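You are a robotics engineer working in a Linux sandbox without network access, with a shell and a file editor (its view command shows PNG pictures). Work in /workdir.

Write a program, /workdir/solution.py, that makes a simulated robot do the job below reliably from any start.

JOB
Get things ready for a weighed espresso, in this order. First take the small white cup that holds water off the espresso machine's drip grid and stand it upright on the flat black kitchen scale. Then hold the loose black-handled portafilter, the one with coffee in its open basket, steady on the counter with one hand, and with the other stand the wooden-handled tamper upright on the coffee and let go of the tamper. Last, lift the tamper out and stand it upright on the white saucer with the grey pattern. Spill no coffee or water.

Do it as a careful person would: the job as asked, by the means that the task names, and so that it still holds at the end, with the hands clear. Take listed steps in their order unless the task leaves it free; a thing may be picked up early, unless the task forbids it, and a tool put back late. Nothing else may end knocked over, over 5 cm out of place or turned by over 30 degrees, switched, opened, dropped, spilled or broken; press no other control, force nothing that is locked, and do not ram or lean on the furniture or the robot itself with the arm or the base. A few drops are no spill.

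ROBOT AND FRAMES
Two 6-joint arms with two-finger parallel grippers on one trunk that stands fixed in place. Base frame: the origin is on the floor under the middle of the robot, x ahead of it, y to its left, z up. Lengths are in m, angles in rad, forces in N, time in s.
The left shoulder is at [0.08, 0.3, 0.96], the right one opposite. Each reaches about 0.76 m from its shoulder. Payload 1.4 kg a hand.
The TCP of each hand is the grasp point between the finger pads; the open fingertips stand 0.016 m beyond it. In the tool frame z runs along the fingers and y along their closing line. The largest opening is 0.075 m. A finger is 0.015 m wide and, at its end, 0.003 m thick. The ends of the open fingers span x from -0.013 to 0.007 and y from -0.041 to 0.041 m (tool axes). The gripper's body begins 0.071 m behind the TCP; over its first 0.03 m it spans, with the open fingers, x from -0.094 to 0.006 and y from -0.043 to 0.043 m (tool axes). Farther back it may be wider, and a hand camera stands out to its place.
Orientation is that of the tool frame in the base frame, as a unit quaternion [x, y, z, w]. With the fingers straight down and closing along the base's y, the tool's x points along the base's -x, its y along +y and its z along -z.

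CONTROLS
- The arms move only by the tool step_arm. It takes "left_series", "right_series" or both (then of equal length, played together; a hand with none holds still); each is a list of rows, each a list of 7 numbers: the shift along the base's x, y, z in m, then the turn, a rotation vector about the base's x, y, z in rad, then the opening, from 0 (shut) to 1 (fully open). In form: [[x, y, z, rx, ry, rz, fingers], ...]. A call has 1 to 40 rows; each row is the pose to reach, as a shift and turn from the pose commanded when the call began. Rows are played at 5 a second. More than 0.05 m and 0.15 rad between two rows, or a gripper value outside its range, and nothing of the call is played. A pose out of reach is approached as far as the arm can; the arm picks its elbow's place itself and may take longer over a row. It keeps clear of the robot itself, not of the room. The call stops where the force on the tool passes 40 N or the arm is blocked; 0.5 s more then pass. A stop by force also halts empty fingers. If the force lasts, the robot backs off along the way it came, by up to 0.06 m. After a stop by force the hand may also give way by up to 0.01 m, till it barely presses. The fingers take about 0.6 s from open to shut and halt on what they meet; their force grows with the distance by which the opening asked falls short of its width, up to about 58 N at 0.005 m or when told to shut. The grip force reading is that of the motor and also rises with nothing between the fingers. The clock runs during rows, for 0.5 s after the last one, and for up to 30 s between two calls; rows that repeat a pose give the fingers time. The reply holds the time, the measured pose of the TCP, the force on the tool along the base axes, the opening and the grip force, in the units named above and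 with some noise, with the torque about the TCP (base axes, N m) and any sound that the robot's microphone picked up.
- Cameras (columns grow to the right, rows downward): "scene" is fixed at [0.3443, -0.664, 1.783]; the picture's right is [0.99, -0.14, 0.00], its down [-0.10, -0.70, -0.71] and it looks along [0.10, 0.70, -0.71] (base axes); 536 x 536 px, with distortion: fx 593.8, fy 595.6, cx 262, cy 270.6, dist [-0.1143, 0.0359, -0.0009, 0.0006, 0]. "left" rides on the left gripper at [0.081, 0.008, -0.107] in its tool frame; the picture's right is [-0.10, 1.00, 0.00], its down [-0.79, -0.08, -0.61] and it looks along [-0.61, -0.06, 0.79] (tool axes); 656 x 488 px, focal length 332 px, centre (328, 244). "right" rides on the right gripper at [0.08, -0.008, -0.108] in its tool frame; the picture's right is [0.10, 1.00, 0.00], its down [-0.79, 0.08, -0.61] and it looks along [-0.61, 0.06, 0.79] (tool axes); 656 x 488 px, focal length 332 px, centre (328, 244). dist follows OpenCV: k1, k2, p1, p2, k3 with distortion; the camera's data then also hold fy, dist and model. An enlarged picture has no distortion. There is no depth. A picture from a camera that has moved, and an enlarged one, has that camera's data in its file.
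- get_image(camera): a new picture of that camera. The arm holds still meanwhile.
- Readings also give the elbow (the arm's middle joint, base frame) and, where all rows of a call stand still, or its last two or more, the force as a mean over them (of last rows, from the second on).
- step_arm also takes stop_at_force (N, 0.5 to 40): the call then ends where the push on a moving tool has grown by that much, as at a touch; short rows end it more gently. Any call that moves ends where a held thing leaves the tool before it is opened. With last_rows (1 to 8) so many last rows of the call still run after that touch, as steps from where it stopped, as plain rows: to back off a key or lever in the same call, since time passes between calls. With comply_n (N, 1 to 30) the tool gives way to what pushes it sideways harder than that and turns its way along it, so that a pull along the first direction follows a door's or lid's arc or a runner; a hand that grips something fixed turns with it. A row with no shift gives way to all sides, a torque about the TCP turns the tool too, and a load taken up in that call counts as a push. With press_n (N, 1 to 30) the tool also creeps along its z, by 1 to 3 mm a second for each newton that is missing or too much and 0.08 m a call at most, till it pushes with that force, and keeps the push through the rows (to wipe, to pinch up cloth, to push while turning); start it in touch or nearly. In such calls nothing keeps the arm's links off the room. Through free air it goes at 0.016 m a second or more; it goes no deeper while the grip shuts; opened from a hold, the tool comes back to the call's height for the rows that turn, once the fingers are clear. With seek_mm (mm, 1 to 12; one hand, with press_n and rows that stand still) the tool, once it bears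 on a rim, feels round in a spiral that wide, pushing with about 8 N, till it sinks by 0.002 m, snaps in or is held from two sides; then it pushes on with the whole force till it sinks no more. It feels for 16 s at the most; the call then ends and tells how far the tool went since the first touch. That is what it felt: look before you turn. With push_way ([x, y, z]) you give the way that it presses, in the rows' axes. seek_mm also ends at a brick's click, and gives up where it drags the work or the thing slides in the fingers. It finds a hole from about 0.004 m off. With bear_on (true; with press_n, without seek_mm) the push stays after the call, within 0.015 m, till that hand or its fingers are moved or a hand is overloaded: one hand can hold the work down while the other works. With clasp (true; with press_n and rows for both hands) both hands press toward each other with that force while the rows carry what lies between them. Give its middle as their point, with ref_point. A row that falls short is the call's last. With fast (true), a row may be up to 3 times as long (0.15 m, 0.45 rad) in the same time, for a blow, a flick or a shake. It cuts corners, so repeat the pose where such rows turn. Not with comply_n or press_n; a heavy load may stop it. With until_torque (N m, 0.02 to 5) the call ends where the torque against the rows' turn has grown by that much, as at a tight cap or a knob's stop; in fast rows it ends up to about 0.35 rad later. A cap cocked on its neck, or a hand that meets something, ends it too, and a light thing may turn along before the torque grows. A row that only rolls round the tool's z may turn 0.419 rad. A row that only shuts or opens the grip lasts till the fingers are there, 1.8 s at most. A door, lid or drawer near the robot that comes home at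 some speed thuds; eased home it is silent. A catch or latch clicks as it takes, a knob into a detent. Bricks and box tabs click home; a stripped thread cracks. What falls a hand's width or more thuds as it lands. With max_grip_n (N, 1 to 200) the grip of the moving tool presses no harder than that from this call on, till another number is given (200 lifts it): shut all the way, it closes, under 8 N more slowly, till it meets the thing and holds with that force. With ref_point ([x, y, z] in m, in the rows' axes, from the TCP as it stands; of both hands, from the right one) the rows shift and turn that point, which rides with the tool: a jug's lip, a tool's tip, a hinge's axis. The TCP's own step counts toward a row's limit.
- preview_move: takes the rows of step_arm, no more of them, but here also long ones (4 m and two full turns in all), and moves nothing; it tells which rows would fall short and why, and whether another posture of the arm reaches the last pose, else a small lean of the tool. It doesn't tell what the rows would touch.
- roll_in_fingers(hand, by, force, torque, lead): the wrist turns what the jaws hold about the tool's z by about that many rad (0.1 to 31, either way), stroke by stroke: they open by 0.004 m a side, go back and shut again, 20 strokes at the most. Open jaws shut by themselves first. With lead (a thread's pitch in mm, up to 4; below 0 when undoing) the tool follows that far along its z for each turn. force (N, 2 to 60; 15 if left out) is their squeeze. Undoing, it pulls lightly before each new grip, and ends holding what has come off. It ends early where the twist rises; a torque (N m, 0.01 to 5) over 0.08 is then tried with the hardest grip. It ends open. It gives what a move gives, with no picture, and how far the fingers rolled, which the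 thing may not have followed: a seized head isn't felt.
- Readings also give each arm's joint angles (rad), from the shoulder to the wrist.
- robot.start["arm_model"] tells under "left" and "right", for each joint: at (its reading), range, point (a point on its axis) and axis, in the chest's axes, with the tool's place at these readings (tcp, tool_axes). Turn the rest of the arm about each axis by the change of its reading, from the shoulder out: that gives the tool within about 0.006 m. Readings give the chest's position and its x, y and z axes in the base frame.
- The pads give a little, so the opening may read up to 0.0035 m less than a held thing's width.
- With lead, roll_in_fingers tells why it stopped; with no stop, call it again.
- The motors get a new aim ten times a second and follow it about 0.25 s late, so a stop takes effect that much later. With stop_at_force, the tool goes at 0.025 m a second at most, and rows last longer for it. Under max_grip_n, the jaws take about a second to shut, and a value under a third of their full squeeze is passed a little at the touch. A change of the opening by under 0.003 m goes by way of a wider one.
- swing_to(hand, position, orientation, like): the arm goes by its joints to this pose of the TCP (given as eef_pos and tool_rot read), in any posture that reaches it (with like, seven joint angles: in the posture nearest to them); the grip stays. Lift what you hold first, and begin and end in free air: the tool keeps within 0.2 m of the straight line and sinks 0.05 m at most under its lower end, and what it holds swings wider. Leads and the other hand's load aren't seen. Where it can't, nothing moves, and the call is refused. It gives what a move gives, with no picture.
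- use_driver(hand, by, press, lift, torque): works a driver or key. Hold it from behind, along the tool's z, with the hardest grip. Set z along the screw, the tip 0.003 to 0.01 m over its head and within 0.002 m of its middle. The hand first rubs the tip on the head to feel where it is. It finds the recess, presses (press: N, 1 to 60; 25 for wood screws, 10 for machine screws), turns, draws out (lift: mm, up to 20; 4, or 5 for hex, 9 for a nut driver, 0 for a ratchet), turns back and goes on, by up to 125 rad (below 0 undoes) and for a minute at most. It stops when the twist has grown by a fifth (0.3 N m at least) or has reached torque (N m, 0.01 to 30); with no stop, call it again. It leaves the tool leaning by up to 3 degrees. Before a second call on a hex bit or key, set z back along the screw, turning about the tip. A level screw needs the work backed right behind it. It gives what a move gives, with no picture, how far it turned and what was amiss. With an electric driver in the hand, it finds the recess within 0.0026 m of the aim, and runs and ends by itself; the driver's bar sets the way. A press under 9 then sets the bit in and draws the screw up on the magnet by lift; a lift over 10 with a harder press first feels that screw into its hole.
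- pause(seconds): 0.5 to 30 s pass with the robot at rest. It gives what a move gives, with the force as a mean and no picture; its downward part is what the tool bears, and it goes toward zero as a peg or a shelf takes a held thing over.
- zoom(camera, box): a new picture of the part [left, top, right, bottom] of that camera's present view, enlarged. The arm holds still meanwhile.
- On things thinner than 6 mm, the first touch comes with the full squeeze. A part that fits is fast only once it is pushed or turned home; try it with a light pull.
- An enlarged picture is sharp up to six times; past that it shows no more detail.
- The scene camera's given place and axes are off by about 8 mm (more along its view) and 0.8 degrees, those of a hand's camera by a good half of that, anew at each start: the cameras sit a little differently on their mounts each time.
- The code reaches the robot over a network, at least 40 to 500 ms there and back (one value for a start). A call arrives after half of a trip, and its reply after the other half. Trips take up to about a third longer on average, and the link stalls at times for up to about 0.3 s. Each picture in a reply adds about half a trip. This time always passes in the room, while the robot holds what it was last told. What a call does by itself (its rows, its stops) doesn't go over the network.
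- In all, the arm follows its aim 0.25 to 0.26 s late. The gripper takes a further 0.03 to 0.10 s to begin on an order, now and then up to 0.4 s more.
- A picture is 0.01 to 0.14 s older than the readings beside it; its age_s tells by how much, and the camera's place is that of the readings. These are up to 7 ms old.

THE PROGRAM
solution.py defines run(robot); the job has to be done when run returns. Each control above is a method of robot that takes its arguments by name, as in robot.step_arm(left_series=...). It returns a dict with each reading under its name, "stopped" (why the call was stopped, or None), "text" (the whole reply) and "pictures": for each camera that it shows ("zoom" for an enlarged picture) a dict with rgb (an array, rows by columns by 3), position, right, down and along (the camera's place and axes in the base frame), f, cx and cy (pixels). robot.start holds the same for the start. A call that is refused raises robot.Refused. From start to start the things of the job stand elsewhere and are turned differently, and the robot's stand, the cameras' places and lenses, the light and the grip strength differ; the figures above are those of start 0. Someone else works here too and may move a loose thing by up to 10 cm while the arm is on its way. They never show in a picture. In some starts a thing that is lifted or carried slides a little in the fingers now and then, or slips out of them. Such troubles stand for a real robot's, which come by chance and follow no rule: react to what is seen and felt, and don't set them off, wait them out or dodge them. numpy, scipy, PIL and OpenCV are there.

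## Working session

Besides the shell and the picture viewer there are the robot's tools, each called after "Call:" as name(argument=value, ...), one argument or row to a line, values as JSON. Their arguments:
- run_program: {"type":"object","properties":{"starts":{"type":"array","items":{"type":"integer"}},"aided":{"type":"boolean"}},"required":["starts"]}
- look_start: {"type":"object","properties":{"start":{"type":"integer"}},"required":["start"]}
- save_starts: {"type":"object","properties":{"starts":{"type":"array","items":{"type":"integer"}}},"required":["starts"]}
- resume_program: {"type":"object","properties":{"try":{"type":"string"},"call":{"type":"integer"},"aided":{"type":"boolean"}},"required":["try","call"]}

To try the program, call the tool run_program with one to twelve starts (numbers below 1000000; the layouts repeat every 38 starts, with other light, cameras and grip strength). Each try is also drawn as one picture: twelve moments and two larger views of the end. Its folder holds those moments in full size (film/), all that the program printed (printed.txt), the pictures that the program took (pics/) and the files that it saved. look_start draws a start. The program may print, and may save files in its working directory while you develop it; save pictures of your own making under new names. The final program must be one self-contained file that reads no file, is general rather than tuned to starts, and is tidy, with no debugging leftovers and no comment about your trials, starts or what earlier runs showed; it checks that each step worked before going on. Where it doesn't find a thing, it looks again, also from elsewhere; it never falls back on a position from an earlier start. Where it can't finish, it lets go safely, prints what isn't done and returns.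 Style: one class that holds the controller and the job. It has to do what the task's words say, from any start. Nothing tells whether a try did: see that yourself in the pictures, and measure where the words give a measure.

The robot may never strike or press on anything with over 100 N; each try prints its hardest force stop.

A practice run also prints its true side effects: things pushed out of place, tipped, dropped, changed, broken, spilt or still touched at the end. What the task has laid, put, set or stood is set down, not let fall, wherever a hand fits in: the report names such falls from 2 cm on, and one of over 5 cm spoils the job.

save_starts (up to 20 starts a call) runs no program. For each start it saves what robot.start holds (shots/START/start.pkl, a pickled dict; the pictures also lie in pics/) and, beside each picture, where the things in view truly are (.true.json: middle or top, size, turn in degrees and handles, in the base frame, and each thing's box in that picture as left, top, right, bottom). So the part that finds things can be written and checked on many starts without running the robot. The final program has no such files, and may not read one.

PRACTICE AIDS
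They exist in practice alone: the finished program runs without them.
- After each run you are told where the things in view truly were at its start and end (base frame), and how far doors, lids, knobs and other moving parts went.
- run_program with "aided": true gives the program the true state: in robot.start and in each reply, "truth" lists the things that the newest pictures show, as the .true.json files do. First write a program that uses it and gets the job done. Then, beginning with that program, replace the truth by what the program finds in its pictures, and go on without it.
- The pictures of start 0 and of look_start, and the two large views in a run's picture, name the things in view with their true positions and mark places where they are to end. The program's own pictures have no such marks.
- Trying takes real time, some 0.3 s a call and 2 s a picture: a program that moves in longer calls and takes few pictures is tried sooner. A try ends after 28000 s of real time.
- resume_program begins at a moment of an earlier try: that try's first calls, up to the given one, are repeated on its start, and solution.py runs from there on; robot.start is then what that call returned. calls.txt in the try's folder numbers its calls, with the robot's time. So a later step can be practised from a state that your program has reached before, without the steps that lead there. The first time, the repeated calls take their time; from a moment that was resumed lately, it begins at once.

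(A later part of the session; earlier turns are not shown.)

```bash
cd /workdir/dev; cat geo.py things.py
```

```text
import numpy as np
from scipy.spatial.transform import Rotation

X, Y, Z = np.eye(3)
DEG = np.pi / 180

# The arms: link lengths, joint ranges, and each joint's stiffness and give under its friction.
SIDE = {'left': 1, 'right': -1}
OTHER = {'left': 'right', 'right': 'left'}
UPPER, FORE, ELBOW_BEND, WRIST, TOOL, TOOL_OFFSET = .264, .2523, .2404, .074, .1663, .044
LOW = np.array([-2.583, -1.536, .035, -1.536, .035, -2.06])
HIGH = np.array([3.019, 2.06, 3.054, 1.536, 3.107, 2.06])
PLAY = np.array([.004, .009, .0085, .0085, .005, .005])
STIFFNESS = np.array([80, 80, 80, 10, 10, 10])
OPENING = .075

# Balls that cover the hand: x, y, z in the tool frame and radius. The finger's y counts from its pad.
FINGER_BALLS = np.array([(1, 2, 10, 6), (-3, 2, 0, 9), (-8, 4, -13, 13), (-4, 8, -30, 13), (-24, 8, -30, 14),
                         (-7, 12, -55, 16), (-35, 12, -55, 16), (-60, 12, -62, 16), (-82, 12, -65, 13)]) / 1000
HAND_BALLS = np.array([(x, y, -82, 18) for x in (-12, -44, -78) for y in (-28, 0, 28)]
                      + [(-44, 0, z, 32) for z in (-110, -135, -160, -185)]
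                      + [(x, 0, -124, 9) for x in (0, 18, 36, 54)] + [(84, 0, -111, 14)]) / 1000
FINGERS = 2 * len(FINGER_BALLS)


def norm(v):
    return np.linalg.norm(v, axis=-1)


def unit(v):
    return v / np.maximum(norm(v), 1e-12)[..., None]


def vec(*parts):
    return np.stack(np.broadcast_arrays(*parts), -1).astype(float)


def heading(yaw):
    return vec(np.cos(yaw), np.sin(yaw), 0)


def turn(rotvec):
    rotvec = np.asarray(rotvec, float)
    return Rotation.from_rotvec(rotvec.reshape(-1, 3)).as_matrix().reshape(*rotvec.shape, 3)


def bearing(v):
    return np.arctan2(v[..., 1], v[..., 0])


def rotvec(rot):
    return Rotation.from_matrix(rot).as_rotvec()


def apply(rot, v):
    return np.einsum('...ij,...j->...i', rot, v)


def grid(*axes):
    return [a.ravel() for a in np.meshgrid(*axes, indexing='ij')]


def aim(yaw, pitch):
    """The tool's axes with the fingers pitched below the level, closing level, and the camera underneath."""
    yaw, pitch = np.broadcast_arrays(yaw, pitch)
    z = heading(yaw) * np.cos(pitch)[..., None] - Z * np.sin(pitch)[..., None]
    y = heading(yaw + np.pi / 2)
    return np.stack([np.cross(y, z), y, z], -1)


def forward(hand, q):
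    """The TCP, the tool's axes and the joints' centres for joint angles q."""
    side, q = SIDE[hand], np.moveaxis(np.asarray(q), -1, 0)
    out = heading(-side * q[0])

    def link(angle):
        return out * np.sin(angle)[..., None] + Z * np.cos(angle)[..., None]

    slope = q[1] + q[2] + q[3]
    shoulder = vec(.06, .3 * side, .96) + .02 * out
    elbow = shoulder + UPPER * link(q[1])
    wrist = elbow + FORE * link(q[1] + q[2] - ELBOW_BEND)
    neck = wrist + WRIST * link(slope)
    rot = aim(-side * q[0], slope - np.pi / 2) @ turn(vec(side * (np.pi / 2 - q[4]), 0, 0)) @ turn(vec(0, 0, -side * q[5]))
    tcp = neck + apply(rot, vec(TOOL_OFFSET, 0, TOOL))
    return tcp, rot, (shoulder, elbow, wrist - .245 * link(q[1] + q[2]), wrist, neck, link(slope - np.pi / 2))


def inverse(hand, tcp, rot, offsets=0):
    """The joint angles for a pose, less their offsets, and how far the arm keeps from its limits there, as a gap."""
    side = SIDE[hand]
    neck = tcp - apply(rot, vec(TOOL_OFFSET, 0, TOOL)) - vec(.06, .3 * side, .96)
    yaw = np.arctan2(neck[..., 1], neck[..., 0])
    slope = (np.arctan2((rot[..., 2] * heading(yaw)).sum(-1), rot[..., 2, 2]) + np.pi / 2) % (2 * np.pi) - np.pi / 2
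    out, up = norm(neck[..., :2]) - .02 - WRIST * np.sin(slope), neck[..., 2] - WRIST * np.cos(slope)
    span = np.hypot(out, up)
    bend = np.arccos(np.clip((span ** 2 - UPPER ** 2 - FORE ** 2) / (2 * UPPER * FORE), -1, 1))
    lift = np.arctan2(out, up) - np.arctan2(FORE * np.sin(bend), UPPER + FORE * np.cos(bend))
    rest = np.swapaxes(aim(yaw, slope - np.pi / 2), -1, -2) @ rot
    q = vec(-side * yaw, lift, bend + ELBOW_BEND, slope - lift - bend - ELBOW_BEND,
            np.pi / 2 - side * np.arctan2(-rest[..., 1, 2], rest[..., 2, 2]),
            -side * np.arctan2(-rest[..., 0, 1], rest[..., 0, 0])) - offsets
    ranges = np.minimum(q - LOW, HIGH - q).min(-1)
    stretch = UPPER + FORE - span + .065 * ((q[..., 2] - ELBOW_BEND) ** 2 - bend ** 2)
    return q, np.min([3 * (stretch - .005), .2 * ranges, norm(neck[..., :2]) - .06, .2 * (1.3 - abs(q[..., 4] - np.pi / 2))], 0)


def jacobian(hand, q):
    """How the TCP shifts and the tool turns with each joint."""
    (tcp, rot, _), (tcps, rots, _) = forward(hand, q), forward(hand, q + 1e-5 * np.eye(6))
    return np.c_[tcps - tcp, rotvec(rots @ rot.T)].T / 1e-5


def sag(hand, q, weight):
    """How far the joints give way under a weight at the TCP."""
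    return weight * jacobian(hand, q)[2] / STIFFNESS


def eased(path):
    """A path of joint angles, slowed where the elbow is nearly straight: the hand strays if it is rushed there."""
    times = np.r_[0, np.cumsum(np.maximum(1, abs(np.diff(1 / np.maximum(path[:, 2] - ELBOW_BEND, .15))) / .08))]
    return np.stack([np.interp(np.linspace(0, times[-1], round(times[-1]) + 1)[1:], times, angles) for angles in path.T], 1)


def balls(hand, q, width):
    """Centres and radii of the balls that cover the fingers, the hand and the arm, in that order."""
    tcp, rot, (shoulder, elbow, heel, wrist, neck, back) = forward(hand, q)
    finger = FINGER_BALLS + (0, width / 2, 0, 0)
    tool = np.r_[finger, finger * (1, -1, 1, 1), HAND_BALLS]
    arm = [(neck + .05 * back, .038), (neck + .07 * back, .038), (wrist, .045), ((wrist + neck) / 2, .042), (elbow, .045)]
    arm += [(heel + (wrist - heel) * t, .038) for t in (0, .2, .4, .6, .8)]
    arm += [(shoulder + (elbow - shoulder) * t, .038) for t in (.3, .55, .8)]
    centres = tcp[..., None, :] + tool[:, :3] @ np.swapaxes(rot, -1, -2)
    return np.concatenate([centres, np.stack([c for c, _ in arm], -2)], -2), np.r_[tool[:, 3], [r for _, r in arm]]


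def block(low, high):
    low, high = np.array(low, float), np.array(high, float)
    return (low + high) / 2, np.eye(3), abs(high - low) / 2, 0.


def rod(a, b, radius):
    a, b = np.array(a, float), np.array(b, float)
    z = unit(b - a)
    x = unit(np.cross(z, (.6, .8, .1)))
    return (a + b) / 2, np.c_[x, np.cross(z, x), z], vec(0, 0, norm(b - a) / 2), radius


def distance(solid, points):
    """The signed distance from a block or a rod."""
    centre, axes, half, radius = solid
    d = abs((points - centre) @ axes) - half
    side = np.hypot(np.maximum(d[..., 0], 0), np.maximum(d[..., 1], 0)) + np.minimum(np.maximum(d[..., 0], d[..., 1]), 0) - radius
    return np.hypot(np.maximum(side, 0), np.maximum(d[..., 2], 0)) + np.minimum(np.maximum(side, d[..., 2]), 0)
from see import *

COUNTER, COUNTER_FRONT = .905, -.47
NONE = np.zeros((0, 8))


def post(tone, *knots):
    return bar(tone, *[(0, 0, z, r) for r, z in knots])


def thing(**facts):
    """A model: solids to keep clear of, probes for its colours, bodies and lines for its edges, and how it is gripped."""
    return SimpleNamespace(**{'height': 0, 'bodies': (), 'lines': NONE, 'gap': .005, 'swing': 0, 'twist': .04, 'share': .4, 'credit': 0,
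                              'haunt': (-.3, -.05, .18, .5), 'rest': (.001, .005, .005), **facts})


CUP = [(0, 0), (14, 0), (14.9, 4), (18.8, 8), (24.2, 15), (27.4, 24), (30, 35), (31.3, 51), (30.5, 52.9), (28.3, 52.3), (27, 30), (15, 8), (0, 6)]
EAR = bar(WHITE, *[(x, 0, z, 4.4) for x, z in [(30, 19.3), (34, 20.7), (38, 22.8), (41, 25.2), (43.5, 28.3), (45.5, 31.5), (46.8, 35),
                                               (47.4, 39.5), (46, 43.4), (43, 45.7), (38.5, 46.2), (33.5, 45)]])
TAMPER = [(0, 0), (28.5, 0), (28.5, 5.5), (12.5, 17), (12, 20), (10.3, 30), (11.2, 40), (12.5, 48.3), (14.9, 55.5), (18.9, 62),
          (20.8, 67), (20.9, 72), (20.3, 77), (17.1, 81.6), (12.7, 83.8), (8, 85.4), (0, 86)]
BASKET = [(0, -32.5), (23.8, -31.5), (29.6, -25.4), (33.8, -18.2), (33.8, -3.5), (35, -1.2), (33.7, 0), (31.4, 0), (28.9, -.5), (28.9, -12), (0, -12)]
HANDLE = [(0, -62.4), (10, -62.4), (13.3, 21.6), (15.7, 24.2), (15.6, 55.2), (12.5, 59.2), (0, 60.2)]
HEAD = [(0, -60), (43, -60), (43, 15), (53, 15), (53, 65), (51, 67), (0, 67)]
LEVER = [(0, -28.5), (6.2, -28.5), (10, 20), (7, 24), (0, 25)]
SAUCER = hoop(WHITE, (0, 0, 15.5), 59.5, count=120)
SCALE = hoop(DARK, (0, 0, 16), 20, (90, 65), 120)
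TRAY = bar(DARK, *[(-83, y, 101, 0) for y in range(-120, 541, 110)])[1::2]

# The machine's frame: on the counter under the group head that holds the locked portafilter.
MACHINE = [block((-.085, -.23, 0), (.12, .545, .095)), block((.09, -.23, 0), (.5, .545, .45)),
           rod((0, 0, .235), (-.171, .03, .197), .016), rod((-.036, -.19, .282), (-.053, -.195, .125), .006), rod((0, .165, .195), (.02, .165, .35), .01),
           rod((0, 0, .17), (0, 0, .25), .04), rod((0, 0, .245), (0, 0, .405), .055), rod((0, .322, .245), (0, .322, .405), .055),
           rod((0, 0, .405), (-.092, .049, .415), .012), rod((0, .322, .405), (-.092, .371, .415), .012)]
ROOM = [(c, a, h + (.008 * (r == 0), .008 * (r == 0), .008 * (r > 0)), r + .008 * (r > 0)) for c, a, h, r in MACHINE] + [
    block((-.195, -.01, 0), (-.05, .13, .018)), block((-.185, -.01, 0), (-.08, .07, .034)),
    block((-.235, -.9, 0), (.3, -.45, .115)), block((-.48, .62, 0), (.1, 1, .04))]
THINGS = {
    'machine': thing(solids=MACHINE, lines=TRAY, gap=.008, swing=.06, twist=.02, share=.1, credit=.15, haunt=(.8, -.15, .12, .7), rest=(.002, .003, .003),
                     bodies=[turned(HANDLE, (), (-110.8, 19.5, 210.5), 102.8 * DEG * heading(260 * DEG))]
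                     + [turned(HEAD, (3,), (0, y, 325)) for y in (0, 322)]
                     + [turned(LEVER, (), (-68.9, y + 36.6, 412), 85 * DEG * heading(242 * DEG)) for y in (0, 322)],
                     probes=np.concatenate([bar(DARK, (-52, 9, 224, 10), (-165, 29, 198, 15)), TRAY[::3]]
                                           + [bar(WOOD, (-45, y + 24, 410, 6.5), (-88, y + 47, 414, 10)) for y in (0, 322)]
                                           + [hoop(DARK, (0, y, 366), 56, count=12) for y in (0, 322)])),
    'scale': thing(solids=[block((-.11, -.085, 0), (.11, .085, .018))], lines=SCALE, probes=SCALE, gap=.01, swing=.5, haunt=(-.3, .1, .15, .45)),
    'saucer': thing(solids=[rod((0, 0, 0), (0, 0, .016), .06)], lines=SAUCER, probes=SAUCER[::3]),
    'tamper': thing(solids=[rod((0, 0, 0), (0, 0, .012), .0285), rod((0, 0, 0), (0, 0, .086), .021)], bodies=[turned(TAMPER, (2,))],
                    probes=np.r_[post(WOOD, (11, 22), (11.5, 44), (20, 66), (20.5, 79)), hoop(WOOD, (0, 0, 75), 20, count=8)],
                    grip=.07, seat=vec(-.004, 0, -.002), width=(.033, .046), weight=3.6, force=200, lift=(0, .035)),
    'portafilter': thing(solids=[rod((0, 0, -.068), (0, 0, 0), .04), rod((.04, 0, -.024), (.178, 0, -.055), .016)],
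                         bodies=[turned(BASKET, (8,)), turned(HANDLE, (), (117, 0, -41.8), 102.8 * DEG * Y)],
                         probes=np.r_[hoop(DARK, (0, 0, 0), 28), bar(DARK, (60, 0, -28.6, 10.6), (170, 0, -53.8, 15.6))],
                         height=.068, share=.25, credit=.12, swing=np.pi, rest=(.003, .01, .04), seat=vec(-.002, 0, .003), width=(.015, .032), weight=4.5, force=200, lift=(0, .011)),
    'cup': thing(solids=[rod((0, 0, 0), (0, 0, .053), .032), rod((.042, 0, .02), (.042, 0, .052), .01)], bodies=[turned(CUP)], lines=EAR,
                 probes=np.r_[EAR, post(WHITE, (26, 20), (30, 35), (31, 51)), hoop(WHITE, (0, 0, 52), 31, count=12)],
                 height=.1, haunt=(-.01, .2, .06, .33), gap=.004, swing=np.pi, twist=.25, grip=.032, seat=vec(-.001, 0, .002), width=(.05, .066), weight=1.5, force=30, lift=(.015, .018)),
}
```

```bash
cd /workdir/dev; sed -n 1,270p job.py
```

```text
from core import *
from contextlib import suppress
from itertools import product

PITCHES, SWINGS = np.arange(-10, 76, 2.5) * DEG, np.arange(-75, 76, 15) * DEG
LOOKOUTS = (0, 60), (0, 30), (.45, 35), (.45, 60), (-.4, 60), (-.3, 35)
ENOUGH, AMPLE = .012, .025
SEATS = {'scale': vec(.018, 0, .018), 'saucer': vec(0, 0, .005), 'portafilter': vec(0, 0, -.009)}


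def handle_grips():
    """Poses of the tool on the portafilter's handle, in its frame, and what speaks against each."""
    far, slant, lean, flip = grid((.05, .056, .075, .09, .105, .12), np.arange(-40, 41, 20) * DEG, np.arange(40, 141, 10) * DEG, (1, -1))
    along = unit(vec(1, 0, -.227))
    y = turn(slant[:, None] * along) @ Y
    z = along * np.cos(lean)[:, None] + np.cross(y, along) * np.sin(lean)[:, None]
    rots = np.stack([np.cross(y, z) * flip[:, None], y * flip[:, None], z], -1)
    places = vec(far, 0, -.0152 - .227 * far) - rots @ THINGS['portafilter'].seat
    rim = ((.035 * heading(np.arange(-40, 41, 10) * DEG) - places[:, None]) @ rots)[..., 0].min(1)
    keep = (far > .07) | (rim > .009)
    return places[keep], rots[keep], .007 * abs(slant[keep])


def leaning(merit):
    """The merit of each pitch where the cup may be set down with the hand pitched up to two steps more."""
    return np.max([np.roll(merit, -steps, -1) - .003 * steps for steps in range(3)], 0)


def jointly(a, b):
    """The merit of two moves with one grip: mostly that of the worse one."""
    return np.minimum(a, b) + .1 * (a + b)


class Job(Core):

    # Planning

    def room(self, hand, places, rots, shifts, **options):
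        """The least clearance over some shifts of each pose, as far as it matters."""
        gaps = np.full(places[..., 0].size, AMPLE)
        for shift in shifts:
            keep = gaps > -.01
            gaps[keep] = np.minimum(gaps[keep], self.clearance(hand, (places + shift).reshape(-1, 3)[keep], rots.reshape(-1, 3, 3)[keep], **options))
        return gaps.reshape(places.shape[:-1])

    def way_up(self, name, rots):
        back, up = THINGS[name].lift
        return up * Z - back * heading(bearing(rots[..., 2]))

    def grips(self, hand, name, feet, skip=(), more=()):
        """For a turned thing standing at each of some places: the tool's poses and their merit by place, yaw and pitch."""
        model = THINGS[name]
        rots = aim(bearing(feet - vec(.06, .3 * SIDE[hand], 0))[..., None, None] + SWINGS[:, None], PITCHES)
        places = feet[..., None, None, :] + model.grip * Z - rots @ model.seat
        gaps = self.room(hand, places, rots, [0, -.05 * rots[..., 2], self.way_up(name, rots)], skip=[name, *skip], more=more, width=OPENING, alone=True)
        return places, rots, gaps - .001 * abs(SWINGS)[:, None] - .002 * abs(PITCHES - .9)

    def grips_now(self, hand, name):
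        """The same for the place where the thing stands, with the other hand if that is holding something."""
        place, rot = self.pose(name)
        places, rots, merits = self.grips(hand, name, place, more=self.spheres(OTHER[hand]) if self.opening[OTHER[hand]] < 1 else ())
        if name == 'cup':
            ear = np.arccos(heading(bearing(rots[..., 2])) @ rot[:, 0]) / DEG
            merits = np.minimum(merits, np.interp(ear, (50, 100, 130, 155), (AMPLE, ENOUGH + .003, .003, AMPLE)))
        return places, rots, merits

    def free_spots(self, name):
        """Places on the counter and on the front of the drip grid where a turned thing can stand with room round it."""
        machine = self.pose('machine')[0]
        spots = vec(*grid(machine[0] + np.arange(-.425, -.2, .035), np.arange(-.7, .7, .05)), COUNTER)
        spots = spots[np.min([distance(solid, spots + .012 * Z) for solid in self.solids([name])], 0) > .06]
        if name == 'cup':
            spots = np.r_[spots, machine + vec(-.057, np.arange(.14, .23, .02), .1)]
        return spots

    def plan_leg(self, name, ends, more=()):
        """The next carry toward a goal: the hand, the merit of each pitch at the carry's end, and that end or None for the goal.

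        ends gives for each hand the merit of each pitch at the goal; more is what will stand in the way of the last carry."""
        here = self.pose(name)[0]
        starts = {hand: self.grips_now(hand, name)[2].max(0) for hand in SIDE if self.opening[hand] == 1}
        options = [(np.minimum(self.grips(hand, name, here, more=more)[2].max(0), ends[hand]), hand, None) for hand in ends if hand in starts]
        if max([np.minimum(end, starts[hand]).max() for end, hand, _ in options], default=0) < ENOUGH:
            spots = self.free_spots(name)
            onward = np.max([np.minimum(self.grips(hand, name, spots, more=more)[2], ends[hand]).max((1, 2)) for hand in ends], 0)
            for spot, rest in zip(spots[onward > 0], onward[onward > 0]):
                for hand in starts:
                    if starts[hand].max() > -.01:
                        options.append((np.minimum(self.grips(hand, name, spot)[2].max(0), rest), hand, spot))

        def worth(end, hand, spot):
            return jointly(starts[hand], end).max() - (0 if spot is None else .006 + .02 * norm(spot - here))

        best = max(options, key=lambda option: worth(*option), default=None)
        if not best or np.minimum(starts[best[1]], best[0]).max() < -.008:
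            raise Trouble(f'no hand can take the {name} where it has to go')
        self.log('plan', name, *best[1:], '%.4f' % np.minimum(starts[best[1]], best[0]).max(), 'pitch %d' % (PITCHES[jointly(starts[best[1]], best[0]).argmax()] / DEG))
        return best[1], best[0], best[2]

    def handle_room(self, hand, place, rot, skip=(), more=()):
        """The tool's poses on the handle of the portafilter at a pose, and their merit."""
        places, rots, flaws = handle_grips()
        places, rots = place + places @ rot.T, rot @ rots
        more = [*posed(THINGS['portafilter'].solids[:1], place, rot), *more]
        return places, rots, self.room(hand, places, rots, [0, -.05 * rots[..., 2]], skip=['portafilter', *skip], more=more, width=OPENING, alone=True) - flaws

    def plan_hold(self, place, rot):
        """The best way to hold the portafilter at a pose and bring the tamper in with the other hand."""
        plans, own = [SimpleNamespace(merit=-1)], posed(THINGS['portafilter'].solids, place, rot)
        for hand, other in OTHER.items():
            places, rots, merits = self.handle_room(hand, place, rot, ['tamper'], [rod(place, place + .12 * Z, .03)])
            if merits.max() < 0:
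                continue
            tables = [self.grips(other, 'tamper', foot, ['portafilter'], own) for foot in (place + SEATS['portafilter'], self.pose('tamper')[0])]
            bodies = [balls(other, inverse(other, tcp[merit > 0], axes[merit > 0])[0], OPENING) for tcp, axes, merit in tables]
            for i in np.argsort(-merits)[:20]:
                centres, radii = balls(hand, inverse(hand, places[i], rots[i])[0], .04)
                tamp, pick = [np.minimum(merit, merits[i]) for _, _, merit in tables]
                for merit, (_, _, alone), (theirs, sizes) in zip((tamp, pick), tables, bodies):
                    gaps = (norm(theirs[:, :, None] - centres) - radii - sizes[:, None]).min((1, 2), initial=1)
                    merit[alone > 0] = np.minimum(merit[alone > 0], gaps - .012)
                tamp[:, PITCHES < .6] = -1
                plans.append(SimpleNamespace(merit=max(np.minimum(tamp.max(0), pick.max(0)).max(), tamp.max() - .009), hand=hand, grip=i,
                                             ends={other: tamp.max(0)}, body=[(c, None, None, r + .012) for c, r in zip(centres, radii)]))
        return max(plans, key=lambda plan: plan.merit)

    def plan_shift(self, place, rot, least=0):
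        """The best carry of the portafilter to a pose, if its merit is over the least: that merit, the hand and the grip."""
        grips, axes, _ = handle_grips()
        up, options = THINGS['portafilter'].lift[1] * Z, []
        for hand in SIDE:
            (starts, frames, first), (ends, rots, last) = self.handle_room(hand, *self.pose('portafilter')), self.handle_room(hand, place, rot)
            merits = np.minimum(first, last) + np.interp(grips[:, 0], (.06, .07, .12), (.006, 0, -.005)) * (np.minimum(first, last) > 0)
            options += [(merits[i], hand, i, (starts[i] + up, frames[i]), (ends[i] + up, rots[i])) for i in np.argsort(-merits)[:3] if merits[i] > least]
        for merit, hand, i, start, end in sorted(options, key=lambda option: -option[0]):
            load = 'portafilter', (skin(THINGS['portafilter'].solids) - grips[i]) @ axes[i]
            if any(self.route(hand, start, end, 150, rise, load=load, width=.022, alone=True) for rise in rises(load)):
                return merit, hand, i
        return -1, None, None

    def plan_turn(self):
        """A pose of the portafilter at which both hands have room, with the hand and the grip that bring it there."""
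        place, rot = self.pose('portafilter')
        x, y, yaw = grid(np.arange(.38, .53, .035), np.arange(-.2, .21, .04), np.array([-150, -120, -90, -65, 65, 90, 120, 150, 180]) * DEG)
        places, rots = vec(x, y, place[2]), turn(yaw[:, None] * Z)
        points = places[:, None] + skin(THINGS['portafilter'].solids) @ np.swapaxes(rots, 1, 2)
        free = np.min([distance(solid, points).min(1) for solid in self.solids(['portafilter'])], 0) > .025
        free &= points[..., 0].min(1) > self.front() + .015
        costs = .02 * norm(places - place) + .002 * norm(rotvec(rots @ rot.T))
        order = [k for k in np.argsort(costs) if free[k]]
        best, tried = (-1,), 0
        for k in order:
            if tried > 25 or best[0] > AMPLE - .004 - costs[k]:
                break
            merit, hand, grip = self.plan_shift(places[k], rots[k], max(0, best[0] + costs[k]))
            if hand:
                hold = self.plan_hold(places[k], rots[k]).merit
                tried += hold > 0
                if hold > 0 and min(merit + .004, hold) - costs[k] > best[0]:
                    best = min(merit + .004, hold) - costs[k], hand, grip, places[k], rots[k], merit, hold
        if best[0] == -1:
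            raise Trouble('there is no place for the portafilter where both hands have room')
        self.log('turn', best[1], 'grip', best[2], 'to', best[3], '%d' % (bearing(best[4][:, 0]) / DEG), 'shift %.3f hold %.3f' % best[5:], tried)
        return best[1:5]

    # Looking round

    def see(self, camera, *names):
        view = self.view(camera)
        return [self.look(view, name) for name in names]

    def confirm(self, name, *cameras):
        """Makes sure of a thing's place with the first camera that shows it; if none does, searches round about."""
        views = []
        for camera in cameras:
            views.append(self.view(camera))
            if self.look(views[-1], name):
                return
        if not any(self.look(view, name, True) for view in views):
            raise Trouble(f'the {name} is not to be seen')

    def survey(self):
        """Finds every thing, looking from further places while one is missing."""
        missing = list(THINGS)
        for yaw, pitch in LOOKOUTS:
            for hand in SIDE:
                self.park(hand, -yaw * SIDE[hand], pitch * DEG)
            views = [self.view(camera) for camera in CAMERAS]
            for wide in False, True:
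                for view, name in product(views, THINGS):
                    if name not in self.belief:
                        seen = (name == 'machine' or 'machine' in self.belief) and (wide or (name == 'cup') == (view.camera in SIDE)) and self.find(view, name)
                    else:
                        seen = (name in missing or not wide and name != 'machine') and self.look(view, name, wide)
                    if seen and name in missing:
                        missing.remove(name)
            if not missing:
                return
        raise Trouble(f'the {missing[0]} is not to be found')

    # Taking hold and letting go

    def stand_off(self, hand, place, rot):
        """A pose short of the given one from which the hand's camera sees what lies there, past any load."""
        if self.held[hand]:
            ahead = heading(bearing(rot[:, 1]) - np.pi / 2)
            side = np.cross(Z, ahead) * np.sign(np.cross(Z, ahead) @ (self.pose(hand)[0] - place) + 1e-9)
            steps = np.array([(.05, .06), (.05, -.06), (.08, .04), (.08, -.04), (.08, 0), (.04, 0), (0, 0)]) @ [-ahead, side]
        else:
            steps = np.array([(.1, .03), (.08, .03), (.08, 0), (.06, .02), (.05, 0)]) @ [-rot[:, 2], Z]
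        gaps = self.clearance(hand, place + steps, np.broadcast_to(rot, (len(steps), 3, 3)), self.load(hand))
        return place + steps[np.minimum(gaps, ENOUGH).argmax()], rot

    def take(self, hand, name, options):
        """Closes in on a thing, looking as it goes, and grips it. options() gives the tool's poses at the thing and their merit."""
        model, grip = THINGS[name], None
        for looks in range(5):
            places, rots, merits = options()
            grip = grip if looks and merits[grip] > merits.max() - .003 else np.unravel_index(merits.argmax(), merits.shape)
            self.log('take', name, hand, grip, '%.4f' % merits[grip])
            if merits[grip] < -.01 or looks == 4:
                raise Trouble(f'the {hand} hand has no room to take the {name}')
            goal = self.stand_off(hand, places[grip], rots[grip])
            if looks and stride(self.pose(hand), goal) < .045:
                break
            self.travel(hand, *goal)
            self.confirm(name, hand, 'scene')
        if self.pose(name)[0][2] > COUNTER + .09:
            self.see(hand, 'machine')
        for back in .06, .03, 0, 0, 0:
            before = self.pose(name)[0]
            self.move(hand, places[grip] - back * rots[grip][:, 2], rots[grip], within=.002 + back / 20)
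            found = self.see(hand, name)[0]
            if not found and back > .05 or norm(self.pose(name)[0] - before) > .025:
                raise Trouble(f'the {name} is not where it was')
            places, rots, _ = options()
            miss = (places[grip] - self.pose(hand)[0]) @ rots[grip]
            self.log('miss', miss * 1e3)
            if not back and (not found or (abs(miss) < (.004, .002, .004)).all()):
                break
        self.fingers(hand, 0, model.force)
        self.doubt(name, .002, .002, .001, .02, .02, .05)
        self.show('taken')
        if not self.gripping(hand, name):
            raise Trouble(f'the {hand} hand missed the {name}')

    def gripping(self, hand, name):
        return THINGS[name].width[0] < self.width(hand) < THINGS[name].width[1]

    def lift(self, hand, name):
        self.held[hand], self.origin = name, self.pose(name)
        place, rot = self.pose(hand)
        self.move(hand, place + self.way_up(name, rot), pace=.005, within=.004)
        self.mind(hand)
        self.show('lifted')

    def mind(self, hand, *marks):
        """Checks that a hand still has its load, and how it sits there now."""
        if not self.gripping(hand, self.held[hand]):
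            raise Trouble(f'the {self.held[hand]} has slipped')
        return self.see(hand, self.held[hand], *marks)

    def pick(self, hand, name, end):
        def options():
            places, rots, merits = self.grips_now(hand, name)
            return places, rots, jointly(merits, end)
        self.take(hand, name, options)
        self.lift(hand, name)

    def touch_down(self, hand, height):
```

```bash
cd /workdir/dev; sed -n 270,530p job.py
```

```text
    def touch_down(self, hand, height):
        """Lowers the load by about a height and on, till what is under it takes its weight and the hand sinks no more."""
        for _ in range(12):
            way, (tcp, rot) = np.clip(height, .003, .03) + .005, self.pose(hand)
            self.follow(hand, [(tcp, rot), (tcp - way * Z, rot)], .003, bear=False)
            gone = tcp[2] - self.pose(hand)[0][2]
            height -= gone
            self.show('down %.4f of %.4f' % (gone, way))
            if gone < way - .003:
                return

    def let_go(self, hand):
        """Opens a hand, draws it back and sees where its load stands."""
        name, self.held[hand] = self.held[hand], None
        self.fingers(hand, OPENING)
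        if name:
            self.doubt(name, .003, .003, .003, .03, .03, .05)
        tcp, rot = self.pose(hand)
        self.move(hand, tcp - .055 * rot[:, 2], within=.006)
        if name:
            self.confirm(name, hand, 'scene')
        self.show('stood')

    # Carrying

    def carrying(self, hand, place, yaw, lean=0):
        """The tool's pose that brings the thing it holds to a place, level, with its closing line at that yaw."""
        (tcp, rot), (foot, axes) = self.pose(hand), self.pose(self.held[hand])
        change = turn(np.cross(axes[:, 2], Z))
        change = turn(lean * heading(yaw)) @ turn((yaw - bearing(change @ rot[:, 1])) * Z) @ change
        return place + change @ (tcp - foot), change @ rot

    def carry(self, hand, goal):
        """Carries a load to the pose goal(), stopping now and then to see how it sits."""
        for _ in range(8):
            chain, rest = self.way(hand, goal()), .2
            for k, (a, b) in enumerate(zip(chain, chain[1:])):
                if stride(a, b) > rest + .03:
                    chain = chain[:k + 1] + [*zip(*between(a, b, [max(rest, 0) / stride(a, b)]))]
                    break
                rest -= stride(a, b)
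            self.follow(hand, chain, .014)
            self.mind(hand)
            if stride(self.pose(hand), goal()) < .025:
                return
        raise Trouble(f'the {self.held[hand]} does not get there')

    def set_ways(self, hand, targets):
        """For each of some places: the merit of standing the held thing there, and the yaw and lean that this takes."""
        name = self.held[hand]
        pitch = abs(PITCHES + np.arcsin(self.pose(hand)[1][:, 2] @ self.pose(name)[1][:, 2])).argmin()
        _, rots, merits = self.grips(hand, name, targets, more=self.spheres(OTHER[hand]) if self.opening[OTHER[hand]] < 1 else ())
        merits = merits[..., pitch:pitch + (4 if name == 'cup' else 1)]
        merits = merits - .003 * np.arange(merits.shape[-1])
        best = [np.unravel_index(merit.argmax(), merit.shape) for merit in merits]
        return merits.max((1, 2)), [(bearing(rot[swing, 0, :, 1]), PITCHES[steps] - PITCHES[0]) for rot, (swing, steps) in zip(rots, best)]

    def bring(self, hand, target, height, support=None, lean=0):
        """Carries a turned thing to above target(), looking at its support on the way. Gives the yaw and lean at which it goes down."""
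        for _ in range(3):
            planned = target()
            (merit,), (way,) = self.set_ways(hand, planned[None])
            way = way[0], way[1] + lean
            self.log('bring', np.array(way) / DEG, '%.4f' % merit)
            if merit < -.008:
                break
            if support:
                self.carry(hand, lambda: self.stand_off(hand, *self.carrying(hand, planned + height * Z, *way)))
                self.confirm(support, hand, 'scene', OTHER[hand])
            if norm(target() - planned) < .025:
                self.carry(hand, lambda: self.carrying(hand, target() + height * Z, *way))
                return way
        raise Trouble(f'the {hand} hand has no room to set the {self.held[hand]} down')

    def lower(self, hand, target, way, *marks):
        """Sets the load down at target() and lets go."""
        for _ in range(3):
            self.move(hand, *self.carrying(hand, target() + .009 * Z, *way), pace=.005, within=.0025)
            self.mind(hand, *marks)
            miss = self.pose(self.held[hand])[0] - target()
            if norm(miss[:2]) < .004:
                break
        self.touch_down(hand, miss[2])
        self.let_go(hand)

    def stand(self, hand, spot):
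        self.lower(hand, lambda: spot, self.bring(hand, lambda: spot, .02))

    def on(self, support):
        place, rot = self.pose(support)
        return place + rot @ SEATS[support]

    def relocate(self, name, support):
        """Stands a turned thing on its support, by way of other places where one grip doesn't serve."""
        for _ in range(4):
            if norm(self.pose(name)[0] - self.on(support)) < (.035 if name == 'cup' else .014):
                return
            ends = {hand: self.grips(hand, name, self.on(support))[2].max(0) for hand in SIDE}
            hand, end, spot = self.plan_leg(name, {hand: leaning(merit) for hand, merit in ends.items()} if name == 'cup' else ends)
            if self.opening[OTHER[hand]] == 1:
                self.park(OTHER[hand])
            self.pick(hand, name, end)
            if self.opening[OTHER[hand]] < 1:
                self.let_go(OTHER[hand])
                self.park(OTHER[hand])
            if spot is None:
                self.lower(hand, lambda: self.on(support), self.bring(hand, lambda: self.on(support), .025, support), support)
            else:
                self.stand(hand, spot)
        raise Trouble(f'the {name} does not stand on the {support}')

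    # The portafilter

    def grasp_handle(self, hand, grip):
        def options():
            places, rots, merits = self.handle_room(hand, *self.pose('portafilter'))
            if norm(self.pose('portafilter')[0] - planned) > .03:
                raise Trouble('the portafilter is not where it was')
            return places[[grip]], rots[[grip]], merits[[grip]]
        planned = self.pose('portafilter')[0]
        self.park(OTHER[hand])
        self.take(hand, 'portafilter', options)

    def lay(self, hand, place, rot):
        """Carries the portafilter to a pose, as level as it lay, and sets it down."""
        def goal(height):
            (tcp, axes), (middle, frame) = self.pose(hand), self.pose('portafilter')
            change = turn((bearing(rot[:, 0]) - bearing(self.origin[1][:, 0])) * Z) @ self.origin[1] @ frame.T
            return place + height * Z + change @ (tcp - middle), change @ axes
        self.carry(hand, lambda: goal(THINGS['portafilter'].lift[1]))
        self.move(hand, *goal(.008), pace=.005)
        self.mind(hand)
        self.touch_down(hand, self.pose('portafilter')[0][2] - place[2])
        self.let_go(hand)

    def shift(self, hand, grip, place, rot):
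        self.grasp_handle(hand, grip)
        self.home = self.home or self.pose('portafilter')
        self.lift(hand, 'portafilter')
        self.lay(hand, place, rot)

    def tamp(self):
        plan = self.plan_hold(*self.pose('portafilter'))
        self.log('hold %.3f' % plan.merit)
        if plan.merit < .007:
            self.shift(*self.plan_turn())
            plan = self.plan_hold(*self.pose('portafilter'))
        if plan.merit < 0:
            raise Trouble('both hands have no room at the portafilter')
        self.log('hold %.3f' % plan.merit, plan.hand, plan.grip)
        for _ in range(3):
            hand, end, spot = self.plan_leg('tamper', plan.ends, plan.body)
            if spot is None:
                break
            self.park(OTHER[hand])
            self.pick(hand, 'tamper', end)
            self.stand(hand, spot)
        else:
            raise Trouble('the tamper stands in the way')
        self.grasp_handle(plan.hand, plan.grip)
        self.pick(hand, 'tamper', end)
        self.insert(hand, self.bring(hand, lambda: self.on('portafilter'), .036, 'portafilter', -10 * DEG)[0])
        self.let_go(hand)
        if not self.seated():
            raise Trouble('the tamper does not stand on the coffee')

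    def seated(self):
        """Whether the tamper stands upright in the basket, well below its rim."""
        (foot, axes), (middle, frame) = self.pose('tamper'), self.pose('portafilter')
        self.log('REL', (foot - middle) * 1e3, (self.true('tamper')[0] - self.true('portafilter')[0]) * 1e3 if self.tap.T else '')
        return norm((foot - middle)[:2]) < .006 and (foot - middle)[2] < -.005 and axes[:, 2] @ frame[:, 2] > np.cos(6 * DEG)

    def insert(self, hand, yaw):
        """Dips the near edge of the tamper's base into the basket, draws it against the wall and lets it down level."""
        def over(ahead, height, lean):
            return self.carrying(hand, self.pose('portafilter')[0] + ahead * heading(yaw - np.pi / 2) + height * Z, yaw, lean * DEG)

        for _ in range(4):
            for height in .015, .01, .01, .01, .01:
                self.move(hand, *over(.005, height, -10), pace=.005, within=.002)
                seen = all(self.mind(hand, 'portafilter'))
                miss = self.pose(hand)[0] - over(.005, .01, -10)[0]
                if seen and norm(miss[:2]) < .0025 and miss[2] < .004:
                    break
            self.follow(hand, [self.pose(hand), over(.005, -.002, -10), over(-.004, -.005, -10), over(-.003, -.011, 0), over(0, -.011, 0)], .0025)
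            self.show('in')
            self.touch_down(hand, 0)
            if all(self.mind(hand, 'portafilter')) and self.seated():
                return
            self.move(hand, self.pose(hand)[0] + .02 * Z, pace=.004)
        raise Trouble('the tamper does not go into the basket')

    def put_back(self):
        if not self.home or norm(self.pose('portafilter')[0] - self.home[0]) < .03 and self.pose('portafilter')[1][:, 0] @ self.home[1][:, 0] > .96:
            return
        nudges = [(0, 0, 0), *product((-.015, .015), (-.015, .015), (-.15, .15))]
        poses = [(self.home[0] + (x, y, 0), turn(yaw * Z) @ self.home[1]) for x, y, yaw in nudges]
        shifts = [self.plan_shift(*pose, -.005) for pose in poses]
        k = np.argmax([merit + .006 * (k == 0) for k, (merit, _, _) in enumerate(shifts)])
        self.log('back', k, shifts[k])
        if shifts[k][0] < -.005:
            raise Trouble('no hand can put the portafilter back')
        self.shift(*shifts[k][1:], *poses[k])

    # The job

    def surface(self, name):
        """The height at which a thing comes to stand where it is."""
        place = self.pose(name)[0]
        for support, height in ('machine', .1), ('scale', .018), ('saucer', .005), ('portafilter', -.009):
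            if support != name and distance(posed(THINGS[support].solids, *self.pose(support))[0], np.r_[place[:2], COUNTER + .01]) < 0:
                return self.pose(support)[0][2] + height
        return COUNTER + THINGS[name].height * (name == 'portafilter')

    def put_down(self, hand):
        """Sets a load down at a good place near by."""
        name = self.held[hand]
        if name == 'portafilter':
            return self.lay(hand, *self.origin)
        spots = self.free_spots(name)
        merits = np.minimum(self.set_ways(hand, spots)[0], ENOUGH) - .03 * norm(spots - self.pose(name)[0])
        self.stand(hand, spots[merits.argmax()])

    def free_hands(self):
        for hand in sorted(SIDE, key=lambda hand: not self.held[hand]):
            if self.held[hand] and self.gripping(hand, self.held[hand]):
                with suppress(Trouble):
                    self.put_down(hand)
            name = self.held[hand]
            if name and self.gripping(hand, name):
                self.touch_down(hand, self.pose(name)[0][2] - self.surface(name))
            if self.opening[hand] < 1:
                with suppress(Trouble):
                    self.let_go(hand)

    def work(self):
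        self.home = None
        steps = [('standing the cup on the scale', lambda: self.relocate('cup', 'scale')),
                 ('standing the tamper on the coffee', self.tamp),
                 ('standing the tamper on the saucer', lambda: self.relocate('tamper', 'saucer')),
                 ('putting the portafilter back', self.put_back)]
        failures, lost = 0, True
        while steps and failures < 4:
            try:
                if lost:
                    self.free_hands()
                    self.survey()
                steps[0][1]()
                steps, failures, lost = steps[1:], 0, False
            except (Trouble, self.robot.Refused) as trouble:
                print(f'Trouble with {steps[0][0]}: {trouble}.')
                self.log('TROUBLE', trouble)
                failures, lost = failures + 1, True
        self.free_hands()
        for hand in SIDE:
            with suppress(Trouble):
                self.park(hand)
        for what, _ in steps:
            print(f'Not done: {what}.')
```

```bash
cd /workdir/dev; cat mock.py debug.py main_aided.py ed.py; echo ----; cat /tmp/m1.py; echo ----; cat /tmp/m2.py; echo ---; cat /tmp/lg.sh
```

```text
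"A kinematic stand-in for the robot, to check planning only."
from debug import *
from truth import layout
class Fake:
    Refused=ValueError
    def __init__(s,n):
        s.start=pickle.load(open(f'/workdir/shots/{n}/start.pkl','rb')); s.r={k:v for k,v in s.start.items() if k!='pictures'}; s.n=0; s.rows=0
    def step_arm(s,**a):
        h='left' if 'left_series' in a else 'right'; rows=np.array(a[h+'_series']); row=rows[-1]; s.n+=1; s.rows+=len(rows)
        d=np.diff(np.r_[np.zeros((1,7)),rows],axis=0); assert len(rows)<=40 and norm(d[:,:3]).max()<=.05 and norm(d[:,3:6]).max()<=.15,(norm(d[:,:3]).max(),norm(d[:,3:6]).max())
        if not hasattr(s,'cmd'): s.cmd={k:(np.array(s.r[k+'_eef_pos']),Rotation.from_quat(s.r[k+'_tool_rot']).as_matrix()) for k in SIDE}
        p,R=s.cmd[h]; p,R=s.cmd[h]=p+row[:3],turn(row[3:6])@R
        q=inverse(h,p,R)[0]; q0=inverse(h,np.array(s.r[h+'_eef_pos']),Rotation.from_quat(s.r[h+'_tool_rot']).as_matrix())[0]
        q=q-s.job.lag[h]; p,R,_=forward(h,q)
        s.r.update({h+'_eef_pos':p,h+'_tool_rot':Rotation.from_matrix(R).as_quat(),h+'_joint angles':np.insert(q,2,0),h+'_gripper_width':row[6]*OPENING,'stopped':None})
        return dict(s.r)
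    def pause(s,seconds): return dict(s.r)
def mocked(Base,n,verbose=False):
    class M(Base):
        def log(s,*a):
            s.lines.append(' '.join(map(str,a)))
            if verbose: print(*a)
        def show(s,*a): pass
        def seated(s): return True
        def view(s,camera,picture=None): return SimpleNamespace(camera=camera)
        def look(s,*a,**k): return True
        def survey(s):
            for h in SIDE: s.park(h)
        def fingers(s,hand,width,force=200):
            s.opening[hand]=width/OPENING
            if width==0:
                name=min(('cup','tamper','portafilter'),key=lambda n:min(distance(x,s.pose(hand)[0]) for x in posed(THINGS[n].solids,*s.pose(n))))
                s.opening[hand]=np.mean(THINGS[name].width)/OPENING
            s.send(hand,[[0]*6+[s.opening[hand]]])
        def touch_down(s,hand,height): s.move(hand,s.pose(hand)[0]-height*Z,within=.0005); return True
    f=Fake(n); M.lines=[]; b=M(f); f.job=b; W=layout(n)
    for name,p,y in (('cup',W['cup'],-98*DEG),('tamper',W['tamper'],0),('saucer',W['saucer'],0),('scale',W['scale']-.018*Z,0),('portafilter',W['basket'],W['yaw']),('machine',W['o']+(.783,.07,.905),0)):
        b.put(name,p,turn(y*Z),.003)
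    return b
"Logging wrapper for development."
import pickle, time, os, traceback
from core import *
np.set_printoptions(precision=4,suppress=True,linewidth=200)
class Tap:
    def __init__(s,robot,owner): s.r=robot; s.start=robot.start; s.Refused=robot.Refused; s.o=owner; s.T={}; s.n=0; s.moves=[(None,{k:v for k,v in robot.start.items() if k not in('pictures','text','truth')})]; s.take(robot.start)
    def take(s,r):
        for t in r.get('truth') or []:
            if t['name'] in('portafilter','espresso cup') and t['centre'][2]>1.11+.15*(t['name'][0]=='e'): continue
            s.T[t['name']]=t
        return r
    def __getattr__(s,k):
        def call(**a):
            s.o.checkpoint()
            r=s.take(getattr(s.r,k)(**a)); s.n+=1
            if k=='step_arm':
                s.moves.append((a,{x:v for x,v in r.items() if x not in('pictures','text','truth')}))
                h='left' if 'left_series' in a else 'right'; rows=a[h+'_series']
                ex={x:r[x] for x in r if ' ' in x and 'joint angles' not in x and 'chest' not in x and 'joints allow' not in x and 'mean force' not in x and 'stops so' not in x}
                s.o.log('   #%d t%.1f %s n%d d'%(s.n,r['time'],h[0],len(rows)),np.round(np.array(rows[-1][:3])*1e3,1),'p',r[h+'_eef_pos'],'F',r[h+'_contact_force'],'w',r[h+'_gripper_width'],r[h+'_grasp_force'],{x:a[x] for x in a if 'series' not in x} or '',r['stopped'] or '',ex or '')
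            return r
        return call
def debugged(Base):
  class Dbg(Base):
    def __init__(s,robot):
        s.logf=open('log.txt','w'); s.k=0; s.t0=time.time(); s.tap=Tap(robot,s); os.makedirs('fits',exist_ok=True); s.recs=[]
        super().__init__(s.tap)
        if s.tap.T: s.tap.start_pan=s.tap.T['kitchen scale pan']['top']
    def log(s,*a): print(*a,file=s.logf,flush=True)
    def checkpoint(s):
        d={k:v for k,v in s.__dict__.items() if k not in('logf','tap','recs','robot','ck')}; d['read']={k:v for k,v in d['read'].items() if k not in('pictures','truth')}
        with open('ck.pkl','ab') as f: pickle.dump((s.tap.n,d,s.tap.T,s.tap.__dict__.get('start_pan')),f)
    @classmethod
    def resumed(cls,robot,run,call):
        s=cls.__new__(cls)
        with open(f'/workdir/runs/{run}/ck.pkl','rb') as f:
            while True:
                n,d,T,pan=pickle.load(f)
                if n==call: break
        s.__dict__.update(d); s.logf=open('log.txt','w'); s.t0=time.time(); s.robot=s.tap=Tap(robot,s); s.tap.T={**T,**s.tap.T}; s.tap.start_pan=pan; s.tap.n=call
        os.makedirs('fits',exist_ok=True); s.recs=[]
        return s
    def true(s,n):
        T=s.tap.T
        try:
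            if n=='portafilter': t=T['left portafilter']; return np.array(t['top'])+(0,0,.018),(t['yaw']-90)*DEG
            if n=='cup': t=T['espresso cup']; return np.r_[np.array(t['centre'][:2])-.0105*heading(t['yaw']*DEG)[:2],t['foot_top_z'][0]],t['yaw']*DEG
            if n=='machine': return np.array(s.tap.start_pan)+(.305,-.21,-.018),0
            if n=='tamper' and n in s.belief: return T[n]['centre']-.043*s.pose(n)[1][:,2],0
            t=T[{'scale':'kitchen scale'}.get(n,n)]; return np.r_[t['centre'][:2],t['foot_top_z'][0]],0
        except KeyError: return None,0
    def view(s,camera,picture=None):
        v=super().view(camera,picture); v.call=s.tap.n; return v
    def note(s,v,name,matches,best):
        s.k+=1
        s.log('  see %d (#%d) %s %s'%(s.k,v.call,v.camera,name),' '.join('[q%.2f v%.2f]'%(f.quality,f.share) for f in matches),
              *( ['d',np.round((best.place-s.pose(name)[0])*1e3,1),'r',np.round(rotvec(best.rot@s.pose(name)[1].T)/DEG,1),'sd',np.round(np.sqrt(np.diag(best.cov))[:3]*1e3,1)] if best and name in s.belief else [best.place] if best else []))
        cv2.imwrite('fits/%03d_%s_%s.jpg'%(s.k,v.camera,name),draw(v,[best])[...,::-1])
        s.recs.append(dict(k=s.k,call=v.call,camera=v.camera,name=name,eye=v.eye,axes=v.axes,focus=v.focus,centre=v.centre,dist=v.dist,rgb=v.rgb,free=v.free>0,true=s.true(name) if s.tap.T else None,
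             found=best and (best.place,best.rot,best.quality),prior=s.pose(name) if name in s.belief else None))
    def learn(s,v,name,found):
        super().learn(v,name,found); c=s.corrected(v.camera,*v.said); e=np.r_[c[0]-v.said[0],rotvec(c[1]@v.said[1].T)]; t=s.true(name)[0] if s.tap.T else None
        s.log('     ->',s.pose(name)[0],'' if t is None else 'err %s'%np.round((s.pose(name)[0]-t)*1e3,1),'tilt',np.round(np.cross(Z,s.pose(name)[1][:,2])@s.pose(name)[1]/DEG,1)[:2],'cam b',np.round(e[:3]*1e3,1),'w',np.round(e[3:]/DEG,1))
    def save(s):
        pickle.dump(s.tap.moves,open('moves.pkl','wb'))
        if os.path.exists('/workdir/dev/KEEP'): pickle.dump(s.recs,open('rec.pkl','wb'))
        s.log('real %.0f s, calls %d'%(time.time()-s.t0,s.tap.n))
    def seed(s):
        "the rough places from the truth, for experiments"
        s.tap.start_pan=s.tap.T['kitchen scale pan']['top']
        for n in THINGS:
            p,y=s.true(n)
            if p is None and n=='cup': p,y=s.true('machine')[0]+(-.0095,.1774,.1),-98*DEG
            s.put(n,p,turn(y*Z),.004)
    def show(s,tag=''):
        s.log('**',tag,*['%s %s y%d t%s'%(t['name'],t['centre'],t['yaw'],t.get('tilt')) for t in s.tap.T.values() if t['name'] in('espresso cup','tamper','portafilter')])
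  return Dbg
def draw(view,fits,img=None,zoom=1):
    im=np.ascontiguousarray((255*(view.rgb/255.)**.7).astype(np.uint8)) if img is None else img
    if zoom!=1: im=cv2.resize(im,None,fx=zoom,fy=zoom,interpolation=cv2.INTER_CUBIC)
    for f in fits:
        if f:
            for (a,b),g in zip((f.dbg[0]+.5)*zoom-.5,f.dbg[1]): cv2.circle(im,(int(round(a*8)),int(round(b*8))),7,(0,255,0) if g else (255,0,0),-1,cv2.LINE_AA,3)
    return im
import sys; sys.path.insert(0,'/workdir/dev')
from debug import *
from job import Job
def run(robot):
    b=debugged(Job)(robot)
    try: b.work()
    except Exception: b.log(traceback.format_exc()); print('EXC')
    b.save()
def sub(f,a,b,n=1):
    s=open(f).read(); assert s.count(a)>=1,(f,a); open(f,'w').write(s.replace(a,b) if n==0 else s.replace(a,b,n))
def cut(f,a,b,new):
    s=open(f).read(); i=s.index(a); j=s.index(b,i); open(f,'w').write(s[:i]+new+s[j:])
----
import sys,io,contextlib; sys.path.insert(0,'/workdir/dev')
from mock import *
from job import *
for n in map(int,sys.argv[1:]):
    b=mocked(Job,n); t=time.time(); o=io.StringIO()
    with contextlib.redirect_stdout(o): b.work()
    print(n,'FAIL' if 'Not done' in o.getvalue() else 'OK','%.0fs'%(time.time()-t),b.robot.n,'calls',b.robot.rows,'rows'); print('    '+' | '.join(l for l in b.lines if not l.startswith(('miss','bring','take')))[:900],flush=True)
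----
import sys,io,contextlib; sys.path.insert(0,'/workdir/dev')
from mock import *
from job import *
n=int(sys.argv[1]); b=mocked(Job,n,True)
way=b.way
def w(hand,goal):
    try: return way(hand,goal)
    except Trouble:
        l=b.load(hand); s=b.pose(hand)
        print('NOWAY',hand,l and l[0],'from',s[0],np.round(inverse(hand,*s)[0]/DEG),'to',goal[0],np.round(inverse(hand,*goal)[0]/DEG),'gaps',b.clearance(hand,np.array([s[0],goal[0]]),np.array([s[1],goal[1]]),l),'reach',inverse(hand,*s)[1],inverse(hand,*goal)[1])
        print('   line',np.round(b.clearance(hand,*between(s,goal,np.linspace(0,1,15)),l)*1e3)); sys.exit()
b.way=w; b.work()
---
#!/bin/bash
# brief log: lg.sh run [verbose]
f=/workdir/runs/$1*/log.txt
if [ "$2" = v ]; then cat $f | sed 's/ sd \[.*//; s/espresso cup/cup/; s/portafilter/pf/g; s/\[q[0-9.]* v[0-9.]*\] \[q[0-9.]* v[0-9.]*\] \[/[/; s/  */ /g' | cut -c1-170
else grep -v '^   #\|^     ->\|^  see\|^miss\|^take\|^bring' $f | sed 's/espresso cup/cup/; s/portafilter/pf/g; s/  */ /g' | cut -c1-170; fi
```

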